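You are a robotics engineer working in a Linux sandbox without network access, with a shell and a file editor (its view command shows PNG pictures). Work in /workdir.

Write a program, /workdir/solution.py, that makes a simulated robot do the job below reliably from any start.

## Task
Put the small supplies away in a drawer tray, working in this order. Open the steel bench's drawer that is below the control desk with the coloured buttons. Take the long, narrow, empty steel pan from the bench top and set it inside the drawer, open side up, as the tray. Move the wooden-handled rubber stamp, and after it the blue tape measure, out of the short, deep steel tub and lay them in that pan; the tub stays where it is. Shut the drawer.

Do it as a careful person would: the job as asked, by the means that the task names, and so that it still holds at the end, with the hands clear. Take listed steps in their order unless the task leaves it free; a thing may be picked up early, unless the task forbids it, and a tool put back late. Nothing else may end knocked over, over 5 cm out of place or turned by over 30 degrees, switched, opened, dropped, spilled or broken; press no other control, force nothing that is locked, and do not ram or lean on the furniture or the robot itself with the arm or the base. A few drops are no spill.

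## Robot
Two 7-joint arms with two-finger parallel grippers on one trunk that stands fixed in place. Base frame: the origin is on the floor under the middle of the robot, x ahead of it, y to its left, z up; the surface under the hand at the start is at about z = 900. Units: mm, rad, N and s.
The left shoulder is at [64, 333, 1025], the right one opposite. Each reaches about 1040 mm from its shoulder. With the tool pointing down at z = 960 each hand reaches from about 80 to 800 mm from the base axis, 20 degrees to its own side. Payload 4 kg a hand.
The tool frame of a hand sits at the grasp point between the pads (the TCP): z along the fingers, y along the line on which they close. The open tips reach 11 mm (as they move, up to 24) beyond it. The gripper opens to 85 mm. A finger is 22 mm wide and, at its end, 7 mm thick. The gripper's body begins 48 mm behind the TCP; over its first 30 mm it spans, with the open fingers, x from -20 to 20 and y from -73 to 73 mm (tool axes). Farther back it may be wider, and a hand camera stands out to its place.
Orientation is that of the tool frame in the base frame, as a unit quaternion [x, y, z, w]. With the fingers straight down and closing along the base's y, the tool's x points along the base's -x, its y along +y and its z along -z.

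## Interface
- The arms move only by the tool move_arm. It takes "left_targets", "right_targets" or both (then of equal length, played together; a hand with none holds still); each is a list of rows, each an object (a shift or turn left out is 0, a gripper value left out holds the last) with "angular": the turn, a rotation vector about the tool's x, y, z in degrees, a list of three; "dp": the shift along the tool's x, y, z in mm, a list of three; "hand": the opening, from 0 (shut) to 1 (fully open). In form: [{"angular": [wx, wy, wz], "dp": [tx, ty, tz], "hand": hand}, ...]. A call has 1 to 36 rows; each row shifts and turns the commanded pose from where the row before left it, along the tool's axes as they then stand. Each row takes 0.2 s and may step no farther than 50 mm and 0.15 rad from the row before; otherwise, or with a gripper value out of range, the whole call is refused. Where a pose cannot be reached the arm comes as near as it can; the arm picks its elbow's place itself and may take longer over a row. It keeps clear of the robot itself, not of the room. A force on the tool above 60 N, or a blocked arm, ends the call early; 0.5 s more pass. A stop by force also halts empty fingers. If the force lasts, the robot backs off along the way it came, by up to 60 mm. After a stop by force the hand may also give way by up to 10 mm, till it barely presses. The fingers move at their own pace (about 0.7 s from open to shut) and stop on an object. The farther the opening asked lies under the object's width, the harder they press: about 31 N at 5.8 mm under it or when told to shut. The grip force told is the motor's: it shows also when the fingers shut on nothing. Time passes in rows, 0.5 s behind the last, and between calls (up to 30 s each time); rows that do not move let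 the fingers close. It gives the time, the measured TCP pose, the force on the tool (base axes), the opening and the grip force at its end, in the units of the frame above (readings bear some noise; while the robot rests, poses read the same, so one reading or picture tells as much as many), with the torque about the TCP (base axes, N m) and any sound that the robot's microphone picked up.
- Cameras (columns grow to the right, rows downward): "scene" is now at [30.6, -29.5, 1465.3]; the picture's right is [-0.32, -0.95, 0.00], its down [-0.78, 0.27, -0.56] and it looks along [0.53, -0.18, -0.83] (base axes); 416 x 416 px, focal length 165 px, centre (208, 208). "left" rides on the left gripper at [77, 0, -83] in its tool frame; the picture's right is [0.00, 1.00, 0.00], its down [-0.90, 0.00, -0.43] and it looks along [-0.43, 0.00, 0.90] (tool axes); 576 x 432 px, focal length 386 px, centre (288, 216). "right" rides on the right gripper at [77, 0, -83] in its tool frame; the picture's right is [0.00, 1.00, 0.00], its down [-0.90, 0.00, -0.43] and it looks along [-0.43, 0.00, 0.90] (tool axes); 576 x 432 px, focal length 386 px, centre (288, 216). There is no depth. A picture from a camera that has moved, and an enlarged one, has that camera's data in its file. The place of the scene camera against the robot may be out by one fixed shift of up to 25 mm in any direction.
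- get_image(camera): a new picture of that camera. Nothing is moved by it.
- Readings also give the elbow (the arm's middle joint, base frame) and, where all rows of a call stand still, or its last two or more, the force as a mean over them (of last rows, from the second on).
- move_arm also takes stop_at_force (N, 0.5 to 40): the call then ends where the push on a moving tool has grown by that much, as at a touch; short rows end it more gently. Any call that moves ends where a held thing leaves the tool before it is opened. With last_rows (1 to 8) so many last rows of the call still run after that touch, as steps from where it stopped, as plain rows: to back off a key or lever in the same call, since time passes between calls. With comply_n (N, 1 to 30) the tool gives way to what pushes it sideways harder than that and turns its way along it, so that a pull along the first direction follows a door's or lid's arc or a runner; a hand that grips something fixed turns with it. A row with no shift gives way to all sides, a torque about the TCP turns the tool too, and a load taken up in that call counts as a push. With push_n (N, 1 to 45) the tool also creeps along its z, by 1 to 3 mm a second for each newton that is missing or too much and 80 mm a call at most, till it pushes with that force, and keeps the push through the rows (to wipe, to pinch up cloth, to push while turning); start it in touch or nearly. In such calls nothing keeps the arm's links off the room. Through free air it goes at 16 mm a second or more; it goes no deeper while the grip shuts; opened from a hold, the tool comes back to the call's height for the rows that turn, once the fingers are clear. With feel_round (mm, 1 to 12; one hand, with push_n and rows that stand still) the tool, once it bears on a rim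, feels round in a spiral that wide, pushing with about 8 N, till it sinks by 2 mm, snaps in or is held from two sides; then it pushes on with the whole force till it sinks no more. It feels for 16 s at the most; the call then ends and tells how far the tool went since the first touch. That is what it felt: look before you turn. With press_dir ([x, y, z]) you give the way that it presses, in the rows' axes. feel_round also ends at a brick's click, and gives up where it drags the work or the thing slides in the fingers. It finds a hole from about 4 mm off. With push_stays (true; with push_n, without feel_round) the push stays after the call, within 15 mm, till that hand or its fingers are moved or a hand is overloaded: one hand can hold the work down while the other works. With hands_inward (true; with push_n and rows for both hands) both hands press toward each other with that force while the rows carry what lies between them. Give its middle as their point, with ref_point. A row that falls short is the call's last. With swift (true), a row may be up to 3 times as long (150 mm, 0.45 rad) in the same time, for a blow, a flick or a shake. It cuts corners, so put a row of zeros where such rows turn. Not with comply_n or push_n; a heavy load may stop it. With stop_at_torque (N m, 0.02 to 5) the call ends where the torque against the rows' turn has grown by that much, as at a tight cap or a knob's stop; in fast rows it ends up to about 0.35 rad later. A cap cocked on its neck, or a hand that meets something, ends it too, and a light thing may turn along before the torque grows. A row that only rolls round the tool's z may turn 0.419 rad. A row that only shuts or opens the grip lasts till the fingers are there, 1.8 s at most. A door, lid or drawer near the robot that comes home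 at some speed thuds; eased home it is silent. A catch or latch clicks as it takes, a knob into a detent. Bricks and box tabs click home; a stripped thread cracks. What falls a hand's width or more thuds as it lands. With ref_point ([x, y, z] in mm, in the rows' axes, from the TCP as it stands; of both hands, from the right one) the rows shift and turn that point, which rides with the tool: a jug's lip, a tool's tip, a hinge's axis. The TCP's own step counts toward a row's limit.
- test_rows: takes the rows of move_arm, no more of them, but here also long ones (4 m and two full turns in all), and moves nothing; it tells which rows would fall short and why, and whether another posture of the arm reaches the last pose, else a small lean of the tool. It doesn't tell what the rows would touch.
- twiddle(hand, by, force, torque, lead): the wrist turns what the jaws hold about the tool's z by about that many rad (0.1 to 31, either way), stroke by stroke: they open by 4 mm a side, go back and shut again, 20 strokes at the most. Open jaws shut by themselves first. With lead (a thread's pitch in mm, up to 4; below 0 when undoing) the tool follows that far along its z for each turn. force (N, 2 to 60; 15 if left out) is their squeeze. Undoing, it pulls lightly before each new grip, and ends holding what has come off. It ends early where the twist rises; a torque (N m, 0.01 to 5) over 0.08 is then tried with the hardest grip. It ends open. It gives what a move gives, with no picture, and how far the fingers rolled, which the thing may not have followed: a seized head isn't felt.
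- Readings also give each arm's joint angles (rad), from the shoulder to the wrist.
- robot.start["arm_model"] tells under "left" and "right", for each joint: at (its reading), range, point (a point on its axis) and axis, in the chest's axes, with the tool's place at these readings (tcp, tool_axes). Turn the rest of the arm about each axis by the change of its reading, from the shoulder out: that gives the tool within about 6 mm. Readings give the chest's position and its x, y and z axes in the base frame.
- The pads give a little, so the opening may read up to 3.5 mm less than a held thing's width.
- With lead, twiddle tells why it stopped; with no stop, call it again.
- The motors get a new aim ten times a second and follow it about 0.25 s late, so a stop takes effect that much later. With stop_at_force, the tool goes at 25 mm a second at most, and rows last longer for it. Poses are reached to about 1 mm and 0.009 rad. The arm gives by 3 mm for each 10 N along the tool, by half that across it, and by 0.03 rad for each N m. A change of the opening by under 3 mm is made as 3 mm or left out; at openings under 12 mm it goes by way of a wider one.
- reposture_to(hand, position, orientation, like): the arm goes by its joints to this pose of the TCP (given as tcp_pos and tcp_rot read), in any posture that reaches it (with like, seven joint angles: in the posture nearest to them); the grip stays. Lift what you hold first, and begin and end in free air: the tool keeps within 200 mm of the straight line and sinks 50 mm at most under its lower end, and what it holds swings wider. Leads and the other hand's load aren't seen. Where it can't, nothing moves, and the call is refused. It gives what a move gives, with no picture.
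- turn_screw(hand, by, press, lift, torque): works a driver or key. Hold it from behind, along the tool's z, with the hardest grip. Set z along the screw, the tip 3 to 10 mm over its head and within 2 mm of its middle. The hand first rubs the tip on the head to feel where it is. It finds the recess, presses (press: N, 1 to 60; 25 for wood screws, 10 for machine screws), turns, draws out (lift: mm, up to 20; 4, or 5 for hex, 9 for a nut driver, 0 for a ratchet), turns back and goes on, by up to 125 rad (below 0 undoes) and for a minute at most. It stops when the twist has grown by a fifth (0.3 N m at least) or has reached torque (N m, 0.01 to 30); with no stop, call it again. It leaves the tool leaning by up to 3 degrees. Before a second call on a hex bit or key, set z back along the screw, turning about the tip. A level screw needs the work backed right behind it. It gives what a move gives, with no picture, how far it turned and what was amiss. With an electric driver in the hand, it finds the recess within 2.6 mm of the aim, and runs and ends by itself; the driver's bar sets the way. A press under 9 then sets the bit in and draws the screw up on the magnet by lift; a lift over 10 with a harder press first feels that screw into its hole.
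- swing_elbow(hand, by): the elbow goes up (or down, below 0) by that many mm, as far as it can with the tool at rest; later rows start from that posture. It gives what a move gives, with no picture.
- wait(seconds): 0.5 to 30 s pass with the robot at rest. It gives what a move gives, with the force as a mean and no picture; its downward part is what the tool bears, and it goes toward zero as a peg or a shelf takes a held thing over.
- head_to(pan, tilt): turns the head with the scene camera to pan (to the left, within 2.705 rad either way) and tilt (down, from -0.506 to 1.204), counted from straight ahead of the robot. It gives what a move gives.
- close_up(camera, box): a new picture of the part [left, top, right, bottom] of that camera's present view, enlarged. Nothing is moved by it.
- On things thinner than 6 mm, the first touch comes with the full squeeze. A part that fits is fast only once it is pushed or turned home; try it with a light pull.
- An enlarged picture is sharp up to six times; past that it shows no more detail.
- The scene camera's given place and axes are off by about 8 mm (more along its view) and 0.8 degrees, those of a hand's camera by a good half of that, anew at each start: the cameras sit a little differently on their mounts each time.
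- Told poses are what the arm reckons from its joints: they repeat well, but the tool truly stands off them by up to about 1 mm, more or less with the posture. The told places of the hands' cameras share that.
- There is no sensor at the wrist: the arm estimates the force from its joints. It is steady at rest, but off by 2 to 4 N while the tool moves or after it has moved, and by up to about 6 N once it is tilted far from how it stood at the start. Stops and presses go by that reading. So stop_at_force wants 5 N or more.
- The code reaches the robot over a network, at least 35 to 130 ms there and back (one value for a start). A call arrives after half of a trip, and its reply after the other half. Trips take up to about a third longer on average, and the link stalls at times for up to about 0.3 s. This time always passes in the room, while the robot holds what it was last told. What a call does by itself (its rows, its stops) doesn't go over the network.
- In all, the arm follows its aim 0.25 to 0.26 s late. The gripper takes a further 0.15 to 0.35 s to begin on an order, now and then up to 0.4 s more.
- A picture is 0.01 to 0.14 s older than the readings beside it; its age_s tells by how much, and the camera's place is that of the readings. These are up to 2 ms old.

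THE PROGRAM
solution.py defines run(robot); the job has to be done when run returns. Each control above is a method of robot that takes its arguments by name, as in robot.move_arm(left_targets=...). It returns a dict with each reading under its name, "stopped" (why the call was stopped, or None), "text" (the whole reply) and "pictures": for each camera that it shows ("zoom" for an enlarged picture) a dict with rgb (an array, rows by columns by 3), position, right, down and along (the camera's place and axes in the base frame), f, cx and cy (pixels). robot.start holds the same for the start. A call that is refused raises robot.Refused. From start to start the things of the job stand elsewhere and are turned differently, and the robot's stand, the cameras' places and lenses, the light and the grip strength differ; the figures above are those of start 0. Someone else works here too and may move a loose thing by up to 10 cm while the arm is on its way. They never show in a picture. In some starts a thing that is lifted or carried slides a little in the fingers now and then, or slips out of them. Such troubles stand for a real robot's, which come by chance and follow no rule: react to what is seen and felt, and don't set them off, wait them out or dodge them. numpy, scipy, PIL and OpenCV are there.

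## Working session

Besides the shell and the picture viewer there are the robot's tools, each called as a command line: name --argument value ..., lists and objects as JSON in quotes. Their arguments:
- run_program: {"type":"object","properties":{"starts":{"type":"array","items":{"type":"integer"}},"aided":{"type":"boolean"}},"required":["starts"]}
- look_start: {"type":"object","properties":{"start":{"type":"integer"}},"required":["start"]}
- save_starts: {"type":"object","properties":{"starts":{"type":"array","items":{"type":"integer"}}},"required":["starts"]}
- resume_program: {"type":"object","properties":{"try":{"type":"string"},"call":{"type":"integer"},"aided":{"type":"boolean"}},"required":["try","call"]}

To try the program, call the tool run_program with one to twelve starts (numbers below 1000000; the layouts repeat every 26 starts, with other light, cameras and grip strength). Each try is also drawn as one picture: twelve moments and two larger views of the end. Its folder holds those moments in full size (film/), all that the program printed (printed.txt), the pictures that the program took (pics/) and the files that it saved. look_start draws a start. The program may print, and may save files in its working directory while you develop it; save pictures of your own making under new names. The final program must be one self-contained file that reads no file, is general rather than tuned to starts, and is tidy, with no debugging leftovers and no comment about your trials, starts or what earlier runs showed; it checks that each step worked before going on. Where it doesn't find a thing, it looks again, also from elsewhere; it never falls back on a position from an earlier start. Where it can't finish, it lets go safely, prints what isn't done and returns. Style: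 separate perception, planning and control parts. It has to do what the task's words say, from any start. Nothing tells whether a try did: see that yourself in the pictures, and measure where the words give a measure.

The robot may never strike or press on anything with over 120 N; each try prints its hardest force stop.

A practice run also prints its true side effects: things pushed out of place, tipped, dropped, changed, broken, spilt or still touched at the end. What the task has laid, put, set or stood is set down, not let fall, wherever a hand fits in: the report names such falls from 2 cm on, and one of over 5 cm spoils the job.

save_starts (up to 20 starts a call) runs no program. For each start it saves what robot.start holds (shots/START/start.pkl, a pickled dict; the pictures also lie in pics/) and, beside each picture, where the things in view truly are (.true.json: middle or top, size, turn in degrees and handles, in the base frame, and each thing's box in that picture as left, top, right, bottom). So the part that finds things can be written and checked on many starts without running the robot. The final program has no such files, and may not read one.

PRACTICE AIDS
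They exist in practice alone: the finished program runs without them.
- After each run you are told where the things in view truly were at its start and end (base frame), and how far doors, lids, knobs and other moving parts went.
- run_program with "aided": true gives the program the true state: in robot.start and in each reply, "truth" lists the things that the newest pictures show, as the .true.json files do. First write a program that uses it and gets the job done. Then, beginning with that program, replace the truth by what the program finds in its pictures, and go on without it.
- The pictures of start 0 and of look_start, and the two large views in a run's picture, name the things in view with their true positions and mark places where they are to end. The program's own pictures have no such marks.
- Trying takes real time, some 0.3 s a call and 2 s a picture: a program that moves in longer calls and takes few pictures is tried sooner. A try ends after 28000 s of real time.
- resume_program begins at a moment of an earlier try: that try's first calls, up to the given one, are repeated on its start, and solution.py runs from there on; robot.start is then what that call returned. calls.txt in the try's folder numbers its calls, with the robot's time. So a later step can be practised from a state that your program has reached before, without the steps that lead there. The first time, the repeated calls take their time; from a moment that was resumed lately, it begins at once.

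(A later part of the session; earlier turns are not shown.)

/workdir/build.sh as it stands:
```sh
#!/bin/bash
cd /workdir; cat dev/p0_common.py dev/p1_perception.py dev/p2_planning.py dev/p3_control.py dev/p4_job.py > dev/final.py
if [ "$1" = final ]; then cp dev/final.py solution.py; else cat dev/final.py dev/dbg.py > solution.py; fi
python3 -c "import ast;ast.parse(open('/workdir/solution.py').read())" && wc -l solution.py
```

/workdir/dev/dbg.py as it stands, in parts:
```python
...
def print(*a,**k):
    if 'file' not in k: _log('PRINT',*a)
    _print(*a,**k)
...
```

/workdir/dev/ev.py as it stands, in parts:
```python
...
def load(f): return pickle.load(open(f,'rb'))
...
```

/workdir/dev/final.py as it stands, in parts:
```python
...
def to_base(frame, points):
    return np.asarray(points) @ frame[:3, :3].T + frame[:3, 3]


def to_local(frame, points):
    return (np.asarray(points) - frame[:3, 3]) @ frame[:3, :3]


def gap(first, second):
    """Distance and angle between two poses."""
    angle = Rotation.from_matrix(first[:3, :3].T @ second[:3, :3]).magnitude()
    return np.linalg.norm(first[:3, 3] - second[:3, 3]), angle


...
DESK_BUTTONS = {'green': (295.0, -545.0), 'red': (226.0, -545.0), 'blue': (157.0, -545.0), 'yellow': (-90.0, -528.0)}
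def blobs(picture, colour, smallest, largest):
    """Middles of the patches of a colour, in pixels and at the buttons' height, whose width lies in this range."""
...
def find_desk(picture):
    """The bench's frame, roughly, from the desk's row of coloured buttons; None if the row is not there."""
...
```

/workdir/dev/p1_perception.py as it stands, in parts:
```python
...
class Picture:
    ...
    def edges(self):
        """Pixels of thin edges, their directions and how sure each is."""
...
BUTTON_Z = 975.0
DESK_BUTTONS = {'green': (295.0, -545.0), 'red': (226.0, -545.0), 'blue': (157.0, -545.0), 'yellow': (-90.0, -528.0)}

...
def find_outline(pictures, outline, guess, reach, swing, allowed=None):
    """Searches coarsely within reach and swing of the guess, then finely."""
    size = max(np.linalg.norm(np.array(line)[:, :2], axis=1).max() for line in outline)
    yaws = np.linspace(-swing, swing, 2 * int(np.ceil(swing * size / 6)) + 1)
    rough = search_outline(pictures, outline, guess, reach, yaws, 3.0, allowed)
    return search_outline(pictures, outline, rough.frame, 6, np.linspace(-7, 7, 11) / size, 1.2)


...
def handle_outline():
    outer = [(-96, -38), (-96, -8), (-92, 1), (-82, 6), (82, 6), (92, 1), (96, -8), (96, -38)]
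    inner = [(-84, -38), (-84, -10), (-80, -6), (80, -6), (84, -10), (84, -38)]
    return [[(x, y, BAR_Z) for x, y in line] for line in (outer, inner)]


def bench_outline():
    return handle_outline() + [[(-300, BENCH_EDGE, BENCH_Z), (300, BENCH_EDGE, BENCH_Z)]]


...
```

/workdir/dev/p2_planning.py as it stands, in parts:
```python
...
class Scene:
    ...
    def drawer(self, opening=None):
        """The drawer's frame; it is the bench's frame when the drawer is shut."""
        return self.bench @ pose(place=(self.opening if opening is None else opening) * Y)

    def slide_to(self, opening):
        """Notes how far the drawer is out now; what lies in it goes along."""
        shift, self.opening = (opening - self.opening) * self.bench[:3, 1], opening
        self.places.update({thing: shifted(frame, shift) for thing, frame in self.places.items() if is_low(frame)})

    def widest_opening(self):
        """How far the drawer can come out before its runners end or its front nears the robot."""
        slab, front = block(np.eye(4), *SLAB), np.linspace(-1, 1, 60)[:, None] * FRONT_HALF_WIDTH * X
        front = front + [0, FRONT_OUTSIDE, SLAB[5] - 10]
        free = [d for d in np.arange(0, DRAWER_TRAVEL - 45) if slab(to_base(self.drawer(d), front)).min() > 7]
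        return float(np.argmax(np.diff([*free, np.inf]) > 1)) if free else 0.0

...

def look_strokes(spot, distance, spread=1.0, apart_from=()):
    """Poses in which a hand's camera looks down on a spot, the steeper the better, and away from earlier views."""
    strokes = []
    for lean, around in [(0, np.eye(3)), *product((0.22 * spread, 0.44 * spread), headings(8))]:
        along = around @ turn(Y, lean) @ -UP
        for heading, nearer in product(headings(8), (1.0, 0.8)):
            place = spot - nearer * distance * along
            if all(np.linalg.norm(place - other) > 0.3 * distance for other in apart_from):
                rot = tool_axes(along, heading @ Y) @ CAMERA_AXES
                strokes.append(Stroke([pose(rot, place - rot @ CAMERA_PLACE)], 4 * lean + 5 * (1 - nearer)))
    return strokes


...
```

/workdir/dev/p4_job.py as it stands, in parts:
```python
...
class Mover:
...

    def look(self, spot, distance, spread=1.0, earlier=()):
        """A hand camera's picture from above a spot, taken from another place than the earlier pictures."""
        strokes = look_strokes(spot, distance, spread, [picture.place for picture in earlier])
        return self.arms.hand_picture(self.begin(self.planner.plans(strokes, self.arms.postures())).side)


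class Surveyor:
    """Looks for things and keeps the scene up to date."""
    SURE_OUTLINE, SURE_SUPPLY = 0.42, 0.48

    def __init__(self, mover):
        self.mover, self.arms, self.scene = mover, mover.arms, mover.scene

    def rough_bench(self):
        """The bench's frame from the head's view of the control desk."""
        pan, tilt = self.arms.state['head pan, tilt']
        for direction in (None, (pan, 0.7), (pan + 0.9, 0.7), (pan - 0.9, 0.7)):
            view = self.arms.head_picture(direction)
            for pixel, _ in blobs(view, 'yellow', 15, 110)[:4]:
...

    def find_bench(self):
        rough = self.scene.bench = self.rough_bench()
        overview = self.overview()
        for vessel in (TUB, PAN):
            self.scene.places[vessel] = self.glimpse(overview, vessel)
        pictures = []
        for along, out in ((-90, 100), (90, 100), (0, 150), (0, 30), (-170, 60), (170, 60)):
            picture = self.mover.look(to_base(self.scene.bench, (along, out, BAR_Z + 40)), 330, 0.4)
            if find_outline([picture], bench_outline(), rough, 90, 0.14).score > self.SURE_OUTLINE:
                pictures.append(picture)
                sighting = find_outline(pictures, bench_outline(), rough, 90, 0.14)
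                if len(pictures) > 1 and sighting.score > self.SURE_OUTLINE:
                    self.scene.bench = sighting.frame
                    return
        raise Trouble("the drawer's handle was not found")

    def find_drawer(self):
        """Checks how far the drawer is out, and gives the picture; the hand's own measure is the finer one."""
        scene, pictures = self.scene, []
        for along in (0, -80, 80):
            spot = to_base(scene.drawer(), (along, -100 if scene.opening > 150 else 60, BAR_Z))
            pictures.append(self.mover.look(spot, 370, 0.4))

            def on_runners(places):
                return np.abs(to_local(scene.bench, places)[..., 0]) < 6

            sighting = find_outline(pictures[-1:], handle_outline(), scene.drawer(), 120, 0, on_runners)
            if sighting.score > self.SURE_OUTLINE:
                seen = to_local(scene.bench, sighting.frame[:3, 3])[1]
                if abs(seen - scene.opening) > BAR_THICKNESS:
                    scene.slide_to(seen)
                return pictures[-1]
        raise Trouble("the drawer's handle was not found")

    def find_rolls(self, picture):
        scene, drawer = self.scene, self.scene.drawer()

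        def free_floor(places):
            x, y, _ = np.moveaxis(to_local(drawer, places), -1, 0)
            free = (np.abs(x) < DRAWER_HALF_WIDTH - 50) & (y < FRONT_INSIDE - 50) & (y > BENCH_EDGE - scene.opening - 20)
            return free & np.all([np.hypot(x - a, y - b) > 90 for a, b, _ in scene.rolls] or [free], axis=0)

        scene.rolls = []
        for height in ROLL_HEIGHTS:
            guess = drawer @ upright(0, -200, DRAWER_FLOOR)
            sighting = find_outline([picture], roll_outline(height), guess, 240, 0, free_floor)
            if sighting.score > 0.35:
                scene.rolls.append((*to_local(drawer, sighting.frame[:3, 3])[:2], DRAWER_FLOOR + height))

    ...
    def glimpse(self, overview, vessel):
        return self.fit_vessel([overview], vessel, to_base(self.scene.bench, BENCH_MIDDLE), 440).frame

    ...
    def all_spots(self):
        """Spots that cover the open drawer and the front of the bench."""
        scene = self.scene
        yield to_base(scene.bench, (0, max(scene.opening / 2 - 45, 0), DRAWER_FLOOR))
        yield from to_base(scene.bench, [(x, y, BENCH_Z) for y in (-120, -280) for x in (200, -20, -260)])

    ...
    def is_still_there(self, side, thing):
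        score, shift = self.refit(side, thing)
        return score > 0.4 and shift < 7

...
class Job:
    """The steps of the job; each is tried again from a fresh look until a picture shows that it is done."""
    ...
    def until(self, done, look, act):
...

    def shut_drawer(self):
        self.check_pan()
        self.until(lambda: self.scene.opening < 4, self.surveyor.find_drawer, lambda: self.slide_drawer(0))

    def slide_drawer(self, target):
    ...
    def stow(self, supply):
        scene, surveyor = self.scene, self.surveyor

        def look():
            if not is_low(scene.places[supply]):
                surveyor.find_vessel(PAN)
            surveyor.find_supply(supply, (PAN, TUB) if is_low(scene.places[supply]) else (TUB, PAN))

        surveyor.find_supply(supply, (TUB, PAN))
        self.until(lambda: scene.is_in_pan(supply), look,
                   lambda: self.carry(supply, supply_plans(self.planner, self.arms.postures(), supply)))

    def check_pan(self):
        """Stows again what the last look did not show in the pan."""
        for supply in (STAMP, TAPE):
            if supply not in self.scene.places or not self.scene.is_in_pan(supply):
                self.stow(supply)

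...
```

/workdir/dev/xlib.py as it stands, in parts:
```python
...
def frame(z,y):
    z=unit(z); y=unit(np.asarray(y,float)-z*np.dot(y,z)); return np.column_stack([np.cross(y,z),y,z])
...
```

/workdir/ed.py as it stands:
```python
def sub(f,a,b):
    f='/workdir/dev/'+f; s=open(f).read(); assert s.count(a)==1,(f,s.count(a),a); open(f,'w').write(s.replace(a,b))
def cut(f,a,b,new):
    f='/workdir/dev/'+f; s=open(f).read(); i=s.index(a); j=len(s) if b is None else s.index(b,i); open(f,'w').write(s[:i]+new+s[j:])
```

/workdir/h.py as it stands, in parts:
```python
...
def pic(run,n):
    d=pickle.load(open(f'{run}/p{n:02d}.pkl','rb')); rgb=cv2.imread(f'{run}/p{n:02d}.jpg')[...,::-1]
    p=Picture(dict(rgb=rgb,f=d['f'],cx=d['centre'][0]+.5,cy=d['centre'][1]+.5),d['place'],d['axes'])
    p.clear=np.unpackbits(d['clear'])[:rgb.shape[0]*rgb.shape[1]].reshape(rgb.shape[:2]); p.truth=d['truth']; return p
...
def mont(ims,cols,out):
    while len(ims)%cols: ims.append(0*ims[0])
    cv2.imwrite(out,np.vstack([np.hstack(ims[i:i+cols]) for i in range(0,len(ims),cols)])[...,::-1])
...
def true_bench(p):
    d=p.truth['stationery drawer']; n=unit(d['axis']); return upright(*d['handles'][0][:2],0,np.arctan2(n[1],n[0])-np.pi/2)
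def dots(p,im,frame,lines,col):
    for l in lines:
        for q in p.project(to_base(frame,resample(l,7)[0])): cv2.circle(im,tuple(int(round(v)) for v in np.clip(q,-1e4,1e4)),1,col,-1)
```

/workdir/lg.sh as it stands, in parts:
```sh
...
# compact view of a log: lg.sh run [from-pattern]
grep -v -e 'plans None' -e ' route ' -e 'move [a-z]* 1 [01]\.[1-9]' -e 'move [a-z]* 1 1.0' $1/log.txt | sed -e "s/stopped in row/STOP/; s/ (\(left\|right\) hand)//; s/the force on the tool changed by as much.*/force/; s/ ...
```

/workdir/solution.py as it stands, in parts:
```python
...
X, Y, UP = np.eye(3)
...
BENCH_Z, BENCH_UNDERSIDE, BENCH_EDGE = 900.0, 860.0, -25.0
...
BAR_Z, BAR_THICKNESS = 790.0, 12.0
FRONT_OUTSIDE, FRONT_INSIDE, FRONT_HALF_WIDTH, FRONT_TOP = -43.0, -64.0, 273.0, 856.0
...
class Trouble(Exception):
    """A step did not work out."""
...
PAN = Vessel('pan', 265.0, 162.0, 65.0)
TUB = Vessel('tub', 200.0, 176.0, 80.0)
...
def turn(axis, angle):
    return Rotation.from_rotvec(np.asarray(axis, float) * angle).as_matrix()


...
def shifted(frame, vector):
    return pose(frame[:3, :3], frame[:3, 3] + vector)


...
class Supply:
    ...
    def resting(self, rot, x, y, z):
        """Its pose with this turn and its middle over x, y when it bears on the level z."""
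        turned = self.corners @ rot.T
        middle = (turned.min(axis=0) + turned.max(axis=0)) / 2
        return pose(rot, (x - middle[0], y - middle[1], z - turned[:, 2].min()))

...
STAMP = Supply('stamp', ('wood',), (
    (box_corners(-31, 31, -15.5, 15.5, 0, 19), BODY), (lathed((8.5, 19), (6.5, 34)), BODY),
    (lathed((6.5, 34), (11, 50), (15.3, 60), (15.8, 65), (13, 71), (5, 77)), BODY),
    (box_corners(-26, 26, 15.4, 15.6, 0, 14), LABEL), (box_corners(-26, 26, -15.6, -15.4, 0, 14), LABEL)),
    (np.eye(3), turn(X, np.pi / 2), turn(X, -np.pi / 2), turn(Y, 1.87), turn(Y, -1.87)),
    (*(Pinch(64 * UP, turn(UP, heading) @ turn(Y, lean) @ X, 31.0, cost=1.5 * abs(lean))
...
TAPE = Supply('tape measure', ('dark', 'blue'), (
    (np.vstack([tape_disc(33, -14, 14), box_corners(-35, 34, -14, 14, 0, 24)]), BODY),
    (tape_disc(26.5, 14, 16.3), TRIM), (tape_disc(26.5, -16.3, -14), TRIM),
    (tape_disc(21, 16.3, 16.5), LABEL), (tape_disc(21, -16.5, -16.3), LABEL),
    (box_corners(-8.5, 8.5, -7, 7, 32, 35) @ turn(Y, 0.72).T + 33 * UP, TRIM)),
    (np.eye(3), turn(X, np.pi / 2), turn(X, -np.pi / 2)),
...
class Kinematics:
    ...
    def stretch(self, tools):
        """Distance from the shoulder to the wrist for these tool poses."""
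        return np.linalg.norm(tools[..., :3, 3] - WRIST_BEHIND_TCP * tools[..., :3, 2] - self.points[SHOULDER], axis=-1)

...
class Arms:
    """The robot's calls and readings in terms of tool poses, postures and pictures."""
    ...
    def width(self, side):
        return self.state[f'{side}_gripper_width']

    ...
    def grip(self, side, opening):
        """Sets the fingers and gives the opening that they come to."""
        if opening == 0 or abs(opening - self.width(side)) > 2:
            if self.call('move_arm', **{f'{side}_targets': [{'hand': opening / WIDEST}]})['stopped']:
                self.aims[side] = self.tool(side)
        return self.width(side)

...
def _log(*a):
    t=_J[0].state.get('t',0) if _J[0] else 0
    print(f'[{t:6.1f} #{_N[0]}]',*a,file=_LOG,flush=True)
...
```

```bash
cd /workdir && cat > t12.py <<'EOF'
exec(open('h.py').read())
import re
P={c:[] for c in DESK_BUTTONS}; H=[]
for run in sorted(glob.glob('runs/01[2-9]_*')):
    try: L=open(run+'/log.txt').read(); F=pickle.load(open(run+'/fits.pkl','rb'))
    except Exception: continue
    for c in F:
        if c[0]=='pan' and c[3]==105:
            t=pickle.load(open(f'{run}/p{c[1][0]:02d}.pkl','rb'))['truth']['small steel pan']['centre']
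            H.append((round(float(c[6]),2),round(gap(c[2],c[5])[0],1),round(float(np.linalg.norm(c[2][:2,3]-t[:2]))),run[5:],c[1][0]))
    m=re.search(r'desk (\d+) \(',L)
    if not m: continue
    p=pic(run,int(m[1]))
    if 'stationery drawer' not in p.truth: continue
    T=true_bench(p); f=find_desk(p)
    for c in P:
        sp=np.array([s for _,s in blobs(p,c,6,110)]); P[c].append(to_local(T,sp[np.linalg.norm(sp[:,:2]-to_base(f,(*DESK_BUTTONS[c],0))[:2],axis=1).argmin()]))
print({c:np.mean(v,0)[:2].round().tolist() for c,v in P.items()})
print(len(H),'unmoved, worst score',sorted(h for h in H if h[2]<8)[:6]); print('unmoved worst shift',sorted((h for h in H if h[2]<8),key=lambda h:-h[1])[:9]); print('moved',[h[:3] for h in H if h[2]>=8])
EOF
python3 t12.py | sed 's/np.float64//g'
```

```text
{'green': [263.0, -532.0], 'red': [194.0, -530.0], 'blue': [128.0, -533.0], 'yellow': [-105.0, -511.0]}
163 unmoved, worst score [(0.32, (80.2), 2, '018_start34', 17), (0.34, (52.6), 0, '019_start40', 40), (0.34, (79.3), 1, '019_start48', 25), (0.4, (1.3), 1, '019_start46', 38), (0.41, (140.0), 1, '017_start13', 19), (0.43, (137.4), 0, '019_start37', 24)]
unmoved worst shift [(0.41, (140.0), 1, '017_start13', 19), (0.43, (139.5), 1, '017_start11', 16), (0.43, (137.4), 0, '019_start37', 24), (0.32, (80.2), 2, '018_start34', 17), (0.34, (79.3), 1, '019_start48', 25), (0.45, (70.2), 2, '018_start26', 17), (0.49, (63.6), 3, '017_start15', 20), (0.51, (59.8), 1, '019_start41', 35), (0.34, (52.6), 0, '019_start40', 40)]
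moved [(0.92, (61.8), 64), (0.86, (54.7), 60), (0.29, (16.8), 85), (0.88, (84.1), 84)]
```

```bash
cd /workdir && python3 - <<'EOF'
from ed import *
sub('p1_perception.py',"{'green': (295.0, -545.0), 'red': (226.0, -545.0), 'blue': (157.0, -545.0), 'yellow': (-90.0, -528.0)}",
    "{'green': (263.0, -532.0), 'red': (195.0, -531.0), 'blue': (128.0, -532.0), 'yellow': (-105.0, -511.0)}")
f='p2_planning.py'
sub(f,'''def look_strokes(spot, distance, spread=1.0, apart_from=()):
    """Poses in which a hand's camera looks down on a spot, the steeper the better, and away from earlier views."""''',
'''def look_strokes(spot, distance, spread, apart_from, slant):
    """Poses in which a hand's camera looks down on a spot at about this slant (a turn), away from earlier views."""''')
sub(f,"along = around @ turn(Y, lean) @ -UP","along = slant @ around @ turn(Y, lean) @ -UP")
f='p4_job.py'
sub(f,"def look(self, spot, distance, spread=1.0, earlier=()):","def look(self, spot, distance, spread=1.0, earlier=(), slant=np.eye(3)):")
sub(f,"[picture.place for picture in earlier])","[picture.place for picture in earlier], slant)")
sub(f,"""        self.mover, self.arms, self.scene = mover, mover.arms, mover.scene
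""","""        self.mover, self.arms, self.scene = mover, mover.arms, mover.scene
        self.handle_pictures = []
""")
sub(f,"""    SURE_OUTLINE, SURE_SUPPLY = 0.42, 0.48
""","""    SURE_OUTLINE, SURE_SUPPLY = 0.42, 0.48
    HANDLE_VIEWS = ((-30, 0.45), (30, 0.17), (50, 0.58), (-60, 0.3), (0, 0.05), (110, 0.37), (-110, 0.5), (0, 0.7))
""")
cut(f,"    def find_bench(self):","    def find_rolls(",'''    def find_bench(self):
        self.scene.bench = self.rough_bench()
        overview = self.overview()
        for vessel in (TUB, PAN):
            self.scene.places[vessel] = self.glimpse(overview, vessel)
        self.find_handle()

    def find_handle(self):
        """Fixes the bench's frame by the shut drawer's handle; views at different slants tell it from lower edges."""
        bench, pictures = self.scene.bench, self.handle_pictures
        for along, slant in self.HANDLE_VIEWS[len(pictures):]:
            try:
                spot = to_base(bench, (along, 0, BAR_Z + 40))
                pictures.append(self.mover.look(spot, 350, 0.4, slant=turn(bench[:3, 0], -slant)))
            except Trouble:
                continue
            if len(pictures) > 1:
                sighting = find_outline(pictures, bench_outline(), bench, 85, 0.1)
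                if sighting.score > 0.3 + 0.56 / len(pictures):
                    self.scene.bench = sighting.frame
                    return
        raise Trouble("the drawer's handle was not found")

    def find_drawer(self):
        """Checks how far the drawer is out, and gives the picture; the hand's own measure is the finer one."""
        scene = self.scene

        def on_runners(places):
            along, out, _ = np.moveaxis(to_local(scene.bench, places), -1, 0)
            return (np.abs(along) < 6) & (out > -9)

        for along, slant in ((0, 0.2), (-80, 0.4), (80, 0.1)):
            wide_open = scene.opening > 150
            spot = to_base(scene.drawer(), (along, -100 * wide_open, BAR_Z))
            picture = self.mover.look(spot, 370, 0.4, slant=turn(scene.bench[:3, 0], 0 if wide_open else -slant))
            for reach, sure in ((6, 0.65), (120, self.SURE_OUTLINE)):
                sighting = find_outline([picture], handle_outline(), scene.drawer(), reach, 0, on_runners)
                if sighting.score > sure:
                    seen = to_local(scene.bench, sighting.frame[:3, 3])[1]
                    if abs(seen - scene.opening) > BAR_THICKNESS:
                        scene.slide_to(seen)
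                    return picture
        raise Trouble("the drawer's handle was not found")

''')
sub(f,"return score > 0.4 and shift < 7","return score > 0.45 and shift < (14 if thing is PAN else 7)")
cut(f,"        scene = self.scene\n        self.surveyor.find_bench()","    def shut_drawer(",'''        scene, surveyor = self.scene, self.surveyor

        def is_open():
            room_for_pan = PAN.width + BENCH_EDGE - FRONT_INSIDE + 12
            return scene.opening > max(min(scene.widest_opening() - 8, 270), room_for_pan)

        def look():
            if scene.opening == 0:
                surveyor.find_handle()
            else:
                surveyor.find_rolls(surveyor.find_drawer())

        surveyor.find_bench()
        self.until(is_open, look, lambda: self.slide_drawer(scene.widest_opening()))

''')
EOF
sed -n '/def find_rolls/,/def fit_vessel/p' dev/p4_job.py | head -3; cat ed.py
cat > dev/only_bench.py <<'EOF'

def run(robot):
    job=Job(robot)
    try:
        job.surveyor.find_bench(); job.surveyor.find_drawer()
    except Trouble as e: print('FAILED',e)
EOF
./build.sh && cat dev/only_bench.py >> solution.py
```

```text
    def find_rolls(self, picture):
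        scene, drawer = self.scene, self.scene.drawer()

def sub(f,a,b):
    f='/workdir/dev/'+f; s=open(f).read(); assert s.count(a)==1,(f,s.count(a),a); open(f,'w').write(s.replace(a,b))
def cut(f,a,b,new):
    f='/workdir/dev/'+f; s=open(f).read(); i=s.index(a); j=len(s) if b is None else s.index(b,i); open(f,'w').write(s[:i]+new+s[j:])
1889 solution.py
```

run_program --starts '[38,39,32,33,57,48,60,61]' --aided true

```text
start 38: the program ran to its end; ended at 43 s after 24 calls; force stops 0; side effects: none; picture: runs/020_start38/film.png
truly, at the start (base frame, mm): stationery drawer middle [697.0, -245.0, 771.0], slid to 0.0 (shut 0.0, open 380.0); small steel pan middle [700.0, -303.0, 932.0], turned 137.0 degrees; rubber stamp middle [838.0, -102.0, 943.0], turned -135.0 degrees; small pan top [700.0, -303.0, 904.0], turned 137.0 degrees; tape measure middle [788.0, -53.0, 937.0], turned -135.0 degrees; front flap of the packing case middle [540.0, -617.0, 1141.0], turned to 100.0 degrees (shut 0.0, open 125.0)
truly, at the end (base frame, mm): stationery drawer middle [697.0, -245.0, 771.0], slid to 0.0 (shut 0.0, open 380.0); small steel pan middle [700.0, -303.0, 932.0], turned 137.0 degrees; rubber stamp middle [838.0, -102.0, 943.0], turned -135.0 degrees; small pan top [700.0, -303.0, 904.0], turned 137.0 degrees; tape measure middle [788.0, -53.0, 937.0], turned -135.0 degrees; scrap tub middle [813.0, -78.0, 940.0], turned -135.0 degrees
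truly, parts that move: stationery drawer slides from 0 (shut) to 380 (open) mm: 0 at the start, 0 to 0 on the way, 0 at the end; front flap of the packing case turns from 0 (shut) to 125 (open) degrees: 100 at the start, 100 to 100 on the way, 100 at the end; right flap of the packing case turns from 0 (shut) to 125 (open) degrees: 100 at the start, 100 to 100 on the way, 100 at the end

start 39: the program ran to its end; ended at 43 s after 23 calls; force stops 0; side effects: none; picture: runs/020_start39/film.png
truly, at the start (base frame, mm): stationery drawer middle [733.0, -280.0, 771.0], slid to 0.0 (shut 0.0, open 380.0); small steel pan middle [600.0, -404.0, 932.0], turned -112.0 degrees; rubber stamp middle [873.0, -138.0, 943.0], turned -135.0 degrees; small pan top [600.0, -404.0, 904.0], turned -112.0 degrees; tape measure middle [824.0, -88.0, 937.0], turned -135.0 degrees; front flap of the packing case middle [575.0, -653.0, 1141.0], turned to 100.0 degrees (shut 0.0, open 125.0)
truly, at the end (base frame, mm): stationery drawer middle [733.0, -280.0, 771.0], slid to 0.0 (shut 0.0, open 380.0); small steel pan middle [600.0, -404.0, 932.0], turned -112.0 degrees; rubber stamp middle [873.0, -138.0, 943.0], turned -135.0 degrees; tape measure middle [824.0, -88.0, 937.0], turned -135.0 degrees; scrap tub middle [849.0, -113.0, 940.0], turned -135.0 degrees
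truly, parts that move: stationery drawer slides from 0 (shut) to 380 (open) mm: 0 at the start, 0 to 0 on the way, 0 at the end; front flap of the packing case turns from 0 (shut) to 125 (open) degrees: 100 at the start, 100 to 100 on the way, 100 at the end

start 32: the program ran to its end; ended at 42 s after 24 calls; force stops 0; side effects: none; picture: runs/020_start32/film.png
truly, at the start (base frame, mm): stationery drawer middle [740.0, 132.0, 771.0], slid to 0.0 (shut 0.0, open 380.0); small steel pan middle [778.0, 133.0, 932.0], turned -140.0 degrees; rubber stamp middle [597.0, 272.0, 943.0], turned -45.0 degrees; small pan top [778.0, 133.0, 904.0], turned -140.0 degrees; tape measure middle [548.0, 223.0, 937.0], turned -45.0 degrees; scrap tub middle [573.0, 248.0, 940.0], turned -45.0 degrees
truly, at the end (base frame, mm): stationery drawer middle [740.0, 132.0, 771.0], slid to 0.0 (shut 0.0, open 380.0); small steel pan middle [778.0, 133.0, 932.0], turned -140.0 degrees; rubber stamp middle [597.0, 272.0, 943.0], turned -45.0 degrees; small pan top [778.0, 133.0, 904.0], turned -140.0 degrees; tape measure middle [548.0, 223.0, 937.0], turned -45.0 degrees; scrap tub middle [573.0, 248.0, 940.0], turned -45.0 degrees
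truly, parts that move: stationery drawer slides from 0 (shut) to 380 (open) mm: 0 at the start, 0 to 0 on the way, 0 at the end; start button slides from 0 (shut) to 5 (open) mm: -0 at the start, -0 to -0 on the way, -0 at the end; stop button slides from 0 (shut) to 5 (open) mm: -0 at the start, -0 to -0 on the way, -0 at the end; reset button slides from 0 (shut) to 5 (open) mm: -0 at the start, -0 to -0 on the way, -0 at the end; jog button slides from 0 (shut) to 5 (open) mm: -0 at the start, -0 to -0 on the way, -0 at the end; speed dial turns from 0 (shut) to 100 (open) degrees: 50 at the start, 50 to 50 on the way, 50 at the end; pitch dial turns from 0 (shut) to 100 (open) degrees: 100 at the start, 100 to 100 on the way, 100 at the end

start 33: the program ran to its end; ended at 43 s after 24 calls; force stops 0; side effects: none; picture: runs/020_start33/film.png
truly, at the start (base frame, mm): stationery drawer middle [733.0, -280.0, 771.0], slid to 0.0 (shut 0.0, open 380.0); small steel pan middle [638.0, -274.0, 932.0], turned -46.0 degrees; rubber stamp middle [873.0, -138.0, 943.0], turned -135.0 degrees; small pan top [638.0, -274.0, 904.0], turned -46.0 degrees; tape measure middle [824.0, -88.0, 937.0], turned -135.0 degrees; front flap of the packing case middle [575.0, -652.0, 1141.0], turned to 100.0 degrees (shut 0.0, open 125.0)
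truly, at the end (base frame, mm): stationery drawer middle [733.0, -280.0, 771.0], slid to 0.0 (shut 0.0, open 380.0); small steel pan middle [638.0, -274.0, 932.0], turned -46.0 degrees; rubber stamp middle [873.0, -138.0, 943.0], turned -135.0 degrees; small pan top [638.0, -274.0, 904.0], turned -46.0 degrees; tape measure middle [824.0, -88.0, 937.0], turned -135.0 degrees; scrap tub middle [849.0, -113.0, 940.0], turned -135.0 degrees
truly, parts that move: stationery drawer slides from 0 (shut) to 380 (open) mm: 0 at the start, 0 to 0 on the way, 0 at the end; front flap of the packing case turns from 0 (shut) to 125 (open) degrees: 100 at the start, 100 to 100 on the way, 100 at the end; right flap of the packing case turns from 0 (shut) to 125 (open) degrees: 100 at the start, 100 to 100 on the way, 100 at the end; left flap of the packing case turns from 0 (shut) to 125 (open) degrees: 100 at the start, 100 to 100 on the way, 100 at the end

start 57: the program ran to its end; ended at 41 s after 24 calls; force stops 0; side effects: none; picture: runs/020_start57/film.png
truly, at the start (base frame, mm): stationery drawer middle [627.0, -245.0, 771.0], slid to 0.0 (shut 0.0, open 380.0); small steel pan middle [687.0, -361.0, 932.0], turned -64.0 degrees; rubber stamp middle [767.0, -102.0, 943.0], turned -135.0 degrees; small pan top [687.0, -361.0, 904.0], turned -64.0 degrees; tape measure middle [718.0, -53.0, 937.0], turned -135.0 degrees; front flap of the packing case middle [469.0, -617.0, 1141.0], turned to 100.0 degrees (shut 0.0, open 125.0); scrap tub middle [742.0, -78.0, 940.0], turned -135.0 degrees
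truly, at the end (base frame, mm): stationery drawer middle [627.0, -245.0, 771.0], slid to 0.0 (shut 0.0, open 380.0); small steel pan middle [687.0, -361.0, 932.0], turned -64.0 degrees; rubber stamp middle [767.0, -102.0, 943.0], turned -135.0 degrees; small pan top [687.0, -361.0, 904.0], turned -64.0 degrees; tape measure middle [718.0, -53.0, 937.0], turned -135.0 degrees; scrap tub middle [742.0, -78.0, 940.0], turned -135.0 degrees
truly, parts that move: stationery drawer slides from 0 (shut) to 380 (open) mm: 0 at the start, 0 to 0 on the way, 0 at the end; front flap of the packing case turns from 0 (shut) to 125 (open) degrees: 100 at the start, 100 to 100 on the way, 100 at the end; left flap of the packing case turns from 0 (shut) to 125 (open) degrees: 100 at the start, 100 to 100 on the way, 100 at the end; right flap of the packing case turns from 0 (shut) to 125 (open) degrees: 100 at the start, 100 to 100 on the way, 100 at the end

start 48: the program ran to its end; ended at 42 s after 23 calls; force stops 0; side effects: none; picture: runs/020_start48/film.png
truly, at the start (base frame, mm): stationery drawer middle [662.0, -209.0, 771.0], slid to 0.0 (shut 0.0, open 380.0); small steel pan middle [567.0, -225.0, 932.0], turned -48.0 degrees; rubber stamp middle [803.0, -67.0, 943.0], turned -135.0 degrees; small pan top [567.0, -225.0, 904.0], turned -48.0 degrees; tape measure middle [753.0, -17.0, 937.0], turned -135.0 degrees; front flap of the packing case middle [504.0, -582.0, 1141.0], turned to 100.0 degrees (shut 0.0, open 125.0); scrap tub middle [778.0, -42.0, 940.0], turned -135.0 degrees
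truly, at the end (base frame, mm): stationery drawer middle [662.0, -209.0, 771.0], slid to 0.0 (shut 0.0, open 380.0); small steel pan middle [567.0, -225.0, 932.0], turned -48.0 degrees; rubber stamp middle [803.0, -67.0, 943.0], turned -135.0 degrees; small pan top [567.0, -225.0, 904.0], turned -48.0 degrees; tape measure middle [753.0, -17.0, 937.0], turned -135.0 degrees; scrap tub middle [778.0, -42.0, 940.0], turned -135.0 degrees
truly, parts that move: stationery drawer slides from 0 (shut) to 380 (open) mm: 0 at the start, 0 to 0 on the way, 0 at the end; front flap of the packing case turns from 0 (shut) to 125 (open) degrees: 100 at the start, 100 to 100 on the way, 100 at the end; left flap of the packing case turns from 0 (shut) to 125 (open) degrees: 100 at the start, 100 to 100 on the way, 100 at the end; right flap of the packing case turns from 0 (shut) to 125 (open) degrees: 100 at the start, 100 to 100 on the way, 100 at the end

start 60: the program ran to its end; ended at 44 s after 25 calls; force stops 0; side effects: none; picture: runs/020_start60/film.png
truly, at the start (base frame, mm): stationery drawer middle [697.0, -245.0, 771.0], slid to 0.0 (shut 0.0, open 380.0); small steel pan middle [715.0, -327.0, 932.0], turned 155.0 degrees; rubber stamp middle [838.0, -102.0, 943.0], turned -135.0 degrees; small pan top [715.0, -327.0, 904.0], turned 155.0 degrees; tape measure middle [788.0, -53.0, 937.0], turned -135.0 degrees
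truly, at the end (base frame, mm): stationery drawer middle [697.0, -245.0, 771.0], slid to 0.0 (shut 0.0, open 380.0); small steel pan middle [715.0, -327.0, 932.0], turned 155.0 degrees; rubber stamp middle [838.0, -102.0, 943.0], turned -135.0 degrees; small pan top [715.0, -327.0, 904.0], turned 155.0 degrees; tape measure middle [788.0, -53.0, 937.0], turned -135.0 degrees; scrap tub middle [813.0, -78.0, 940.0], turned -135.0 degrees
truly, parts that move: stationery drawer slides from 0 (shut) to 380 (open) mm: 0 at the start, 0 to 0 on the way, 0 at the end; front flap of the packing case turns from 0 (shut) to 125 (open) degrees: 100 at the start, 100 to 100 on the way, 100 at the end; right flap of the packing case turns from 0 (shut) to 125 (open) degrees: 100 at the start, 100 to 100 on the way, 100 at the end; left flap of the packing case turns from 0 (shut) to 125 (open) degrees: 100 at the start, 100 to 100 on the way, 100 at the end

start 61: the program ran to its end; ended at 42 s after 22 calls; force stops 0; side effects: none; picture: runs/020_start61/film.png
truly, at the start (base frame, mm): stationery drawer middle [697.0, -245.0, 771.0], slid to 0.0 (shut 0.0, open 380.0); small steel pan middle [553.0, -400.0, 932.0], turned 80.0 degrees; rubber stamp middle [838.0, -103.0, 943.0], turned -135.0 degrees; small pan top [553.0, -400.0, 904.0], turned 80.0 degrees; tape measure middle [788.0, -53.0, 937.0], turned -135.0 degrees; front flap of the packing case middle [539.0, -617.0, 1141.0], turned to 100.0 degrees (shut 0.0, open 125.0)
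truly, at the end (base frame, mm): stationery drawer middle [697.0, -245.0, 771.0], slid to 0.0 (shut 0.0, open 380.0); small steel pan middle [553.0, -400.0, 932.0], turned 80.0 degrees; rubber stamp middle [838.0, -103.0, 943.0], turned -135.0 degrees; small pan top [553.0, -400.0, 904.0], turned 80.0 degrees; tape measure middle [788.0, -53.0, 937.0], turned -135.0 degrees; scrap tub middle [813.0, -78.0, 940.0], turned -135.0 degrees
truly, parts that move: stationery drawer slides from 0 (shut) to 380 (open) mm: 0 at the start, 0 to 0 on the way, 0 at the end; front flap of the packing case turns from 0 (shut) to 125 (open) degrees: 100 at the start, 100 to 100 on the way, 100 at the end; right flap of the packing case turns from 0 (shut) to 125 (open) degrees: 100 at the start, 100 to 100 on the way, 100 at the end; left flap of the packing case turns from 0 (shut) to 125 (open) degrees: 100 at the start, 100 to 100 on the way, 100 at the end; emergency stop slides from 0 (shut) to 9 (open) mm: 0 at the start, 0 to 0 on the way, 0 at the end
```

```bash
cd /workdir && for d in runs/020_*; do echo -n "${d#runs/020_}: "; grep -e 'outline bench' -e 'outline handle' -e PRINT $d/log.txt | sed -e 's/.*outline //; s/ \[[^]]*0.0\] err/ err/; s/ now.*//' | paste -sd'|'; done
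cat > t13.py <<'EOF'
exec(open('h.py').read())
ims=[]
for run in sorted(glob.glob('runs/020_*')):
    c=[c for c in pickle.load(open(run+'/fits.pkl','rb')) if c[0]=='bench'][-1]
    for n in c[1][:2]:
        p=pic(run,n); im=p.rgb.copy(); dots(p,im,c[5],bench_outline(),(255,0,0)); ims.append(cv2.resize(im,(288,216),interpolation=cv2.INTER_AREA))
    pics=[pic(run,n) for n in c[1]]; T=true_bench(pics[-1])
    alt=find_outline(pics,bench_outline(),c[2],110,0.1,lambda pl:(np.abs(to_local(T,pl)[...,1])>25))
    alt2=find_outline(pics,bench_outline(),c[2],110,0.1,lambda pl:(np.abs(to_local(T,pl)[...,0])>25))
    print(run[9:],'rough',to_local(T,c[2][:3,3])[:2].round(),'best wrong out %.2f, along %.2f'%(alt.score,alt2.score))
mont(ims,4,'v/a.png')
EOF
python3 t13.py
```

```text
start32: bench [6, 7] score 0.80 err [2.2, -4.2] yaw 0.31|handle [8] score 0.66 err [2.6, 5.9] yaw -0.57
start33: bench [5, 6] score 0.62 err [-2.7, -1.7] yaw 0.89|handle [7] score 0.61 err [-4.6, 4.9] yaw -3.00|handle [7] score 0.61 err [-4.6, 4.9] yaw -3.00
start38: bench [5, 6] score 0.61 err [-2.9, -0.3] yaw -0.18|handle [7] score 0.61 err [4.8, 2.4] yaw 3.70|handle [7] score 0.61 err [4.8, 2.4] yaw 3.70
start39: bench [4, 5] score 0.64 err [-0.7, -2.6] yaw -0.35|handle [6] score 0.63 err [-1.8, -3.6] yaw 0.11|handle [6] score 0.63 err [-1.8, -3.6] yaw 0.11
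start48: bench [5, 6] score 0.69 err [-0.9, 0.3] yaw -0.31|handle [7] score 0.69 err [-1.1, 0.6] yaw 0.83
start57: bench [5, 6] score 0.72 err [-2.0, -0.4] yaw -0.13|handle [7] score 0.59 err [-1.2, -4.1] yaw -0.69|handle [7] score 0.59 err [-1.2, -4.1] yaw -0.69
start60: bench [6, 7] score 0.69 err [-1.3, -0.7] yaw 0.30|handle [8] score 0.62 err [0.0, -4.3] yaw -0.68|handle [8] score 0.62 err [0.0, -4.3] yaw -0.68
start61: bench [4, 5] score 0.76 err [-2.5, -1.4] yaw 0.42|handle [6] score 0.61 err [-4.9, 2.3] yaw 1.38|handle [6] score 0.61 err [-4.9, 2.3] yaw 1.38
start32 rough [ 25. -14.] best wrong out 0.37, along 0.70
start33 rough [27. 25.] best wrong out 0.38, along 0.50
start38 rough [-22.  30.] best wrong out 0.35, along 0.49
start39 rough [-7. 55.] best wrong out 0.39, along 0.53
start48 rough [2. 7.] best wrong out 0.41, along 0.58
start57 rough [-2.  1.] best wrong out 0.27, along 0.62
start60 rough [-9. 25.] best wrong out 0.38, along 0.58
start61 rough [ 33. -15.] best wrong out 0.44, along 0.65
```

View /workdir/v/a.png

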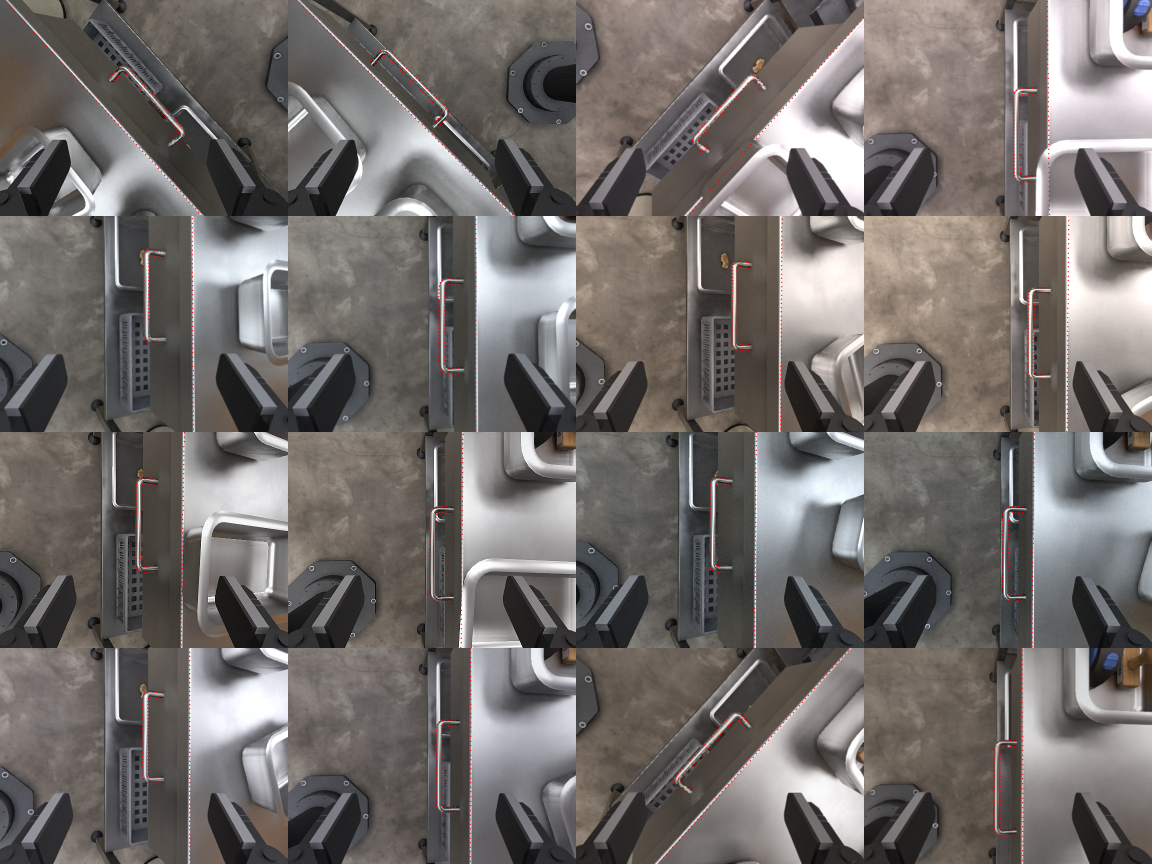

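```bash
cd /workdir && python3 - <<'EOF'
from ed import *
sub('p4_job.py',"((6, 0.65), (120","((6, 0.58), (120")
EOF
for s in 37 40 41 46 48 56; do echo "== $s"; grep -e DROP -e 'plans [st]' -e 'find [st].*\[[0-9]*, [0-9]*\] score 0.[5-9]' runs/019_start$s/log.txt | sed -e 's/^\[[^]]*\] //; s/ measure//; s/\[\(-\?[0-9.]*, \)\{6\}-\?[0-9.]*\] //; s/ [0-9.]*s$//; s/ err \[[^]]*\] yaw [^ ]*//; s/\[[0-9]*, [0-9]*\] score//; s/ end \[[^]]*\]//; s/\.0//g' | grep -A3 -e 'DROP [st]' | grep -v -e '^--' | paste -sd'|' | cut -c1-520; done
```

```text
== 37
DROP stamp 35|find stamp  0.60 [881.9, -129.8, 942.5] tilt 0/0|find tape  0.66 [823.4, -87.8, 937] tilt 0/1|plans stamp 1800 20 right cost 1.60 (1.40) grip [882, -130, 968] tilt 36 w 31 gap 10.6|DROP tape 47|find tape  0.64 [824.1, -88.5, 937] tilt 0/1|plans tape 180 19 right cost 5.91 (3.81) grip [818, -96, 977] tilt 34 w 32.5 gap 3.7|find tape  0.70 [508.6, -12.6, 772] tilt 0/1
== 40
DROP stamp 43|find stamp  0.63 [808.7, -141.7, 942.5] tilt 0/0|find tape  0.65 [754.2, -88.7, 937] tilt 0/1|plans stamp 1800 20 right cost 1.17 (0.99) grip [809, -142, 968] tilt 28 w 31 gap 11.5|DROP tape 46|find tape  0.65 [757.3, -70.5, 937] tilt 0/1|plans tape 1800 36 right cost 6.84 (2.58) grip [756, -72, 943] tilt 18 w 75 gap 2.7|find tape  0.72 [475.3, -48.2, 772] tilt 0/1
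== 41
DROP stamp 31|find stamp  0.67 [844.5, -168.7, 942.5] tilt 0/0|find tape  0.63 [789.5, -122.7, 937] tilt 0/1|plans stamp 1800 20 right cost 1.47 (1.18) grip [844, -169, 968] tilt 32 w 31 gap 13.6|DROP tape 43|find tape  0.72 [799.3, -120.8, 937] tilt 0/1|plans tape 1800 36 right cost 4.51 (34) grip [794, -127, 977] tilt 30 w 32.5 gap 4.9|find tape  0.71 [532.7, -110.8, 772] tilt 0/1
== 46
DROP stamp 39|find stamp  0.67 [658, 283.8, 942.5] tilt 0/0|find tape  0.59 [612.5, 226.3, 937] tilt 0/1|plans stamp 1800 20 left cost 0.67 (0.56) grip [658, 284, 968] tilt 19 w 31 gap 10.2|DROP tape 29|find tape  0.65 [604.4, 234.1, 937] tilt 0/1|plans tape 1800 20 left cost 3.54 (2.55) grip [603, 232, 959] tilt 10 w 70 gap 6.8|find tape  0.72 [610.3, -46.5, 772] tilt 0/1
== 48
DROP stamp 34|find stamp  0.67 [809.2, -59, 942.5] tilt 0/0|find tape  0.65 [752.7, -16.5, 937] tilt 0/1|plans stamp 1800 19 right cost 1.36 (1.20) grip [809, -59, 968] tilt 32 w 31 gap 16|DROP tape 34|find tape  0.72 [756.8, -12.8, 937] tilt 0/1|plans tape 1656 58 left cost 5.17 (3.47) grip [762, -18, 947] tilt 26 w 70 gap 4.4|find tape  0.74 [463, 9.7, 772] tilt 0/1
== 56
DROP stamp 37|find stamp  0.63 [841.1, -106.5, 942.5] tilt 0/0|find tape  0.62 [788.6, -53.5, 937] tilt 0/1|plans stamp 1800 19 right cost 1.38 (1.20) grip [841, -107, 968] tilt 32 w 31 gap 10.6|DROP tape 41|find tape  0.69 [797.5, -54.5, 937] tilt 0/1|plans tape 1260 19 right cost 4.58 (3.60) grip [793, -62, 977] tilt 34 w 32.5 gap 6.1|find tape  0.69 [462.3, 4.7, 772] tilt 0/1
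```

```bash
cd /workdir && cat > dev/tip.py <<'EOF'

# ---------------- development only: lets each supply fall over once
_DROP={'todo':{STAMP,TAPE},'armed':None}
_pick=Job.pick
def pick(self,side,thing,stroke):
    _pick(self,side,thing,stroke)
    if thing in _DROP['todo']: _DROP['todo'].remove(thing); _DROP['armed']=(thing,stroke,self.scene)
Job.pick=pick
_move=Arms.move
def move(self,side,*targets,**k):
    if _DROP['armed'] is None: return _move(self,side,*targets,**k)
    (thing,stroke,scene),_DROP['armed']=_DROP['armed'],None
    _move(self,side,*targets,**k); f=scene.places[thing]; tub=scene.places[TUB]
    ax=f[:3,0]*np.sign(f[:3,0]@scene.bench[:3,1]); best=None
    for sg in(1,-1):
        R=turn(ax,sg*0.62)@f[:3,:3]; c=to_base(tub,(0,0,0))+(22*scene.bench[:3,1]*(-1) if thing is STAMP else 0)
        g=thing.resting(R,c[0],c[1],962)@np.linalg.inv(stroke.hold); s=self.kinematics[side].stretch(g)
        if best is None or s<best[0]: best=(s,g)
    g=best[1]; _move(self,side,shifted(g,35*UP),g,step=15,stop_at_force=10); _log('DROP',thing.name)
    self.grip(side,min(self.width(side)+14,85)); _move(self,side,shifted(self.aims[side],50*UP),step=12); self.grip(side,0)
    return False
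Arms.move=move
EOF
./build.sh && cat dev/tip.py >> solution.py
```

```text
1889 solution.py
```

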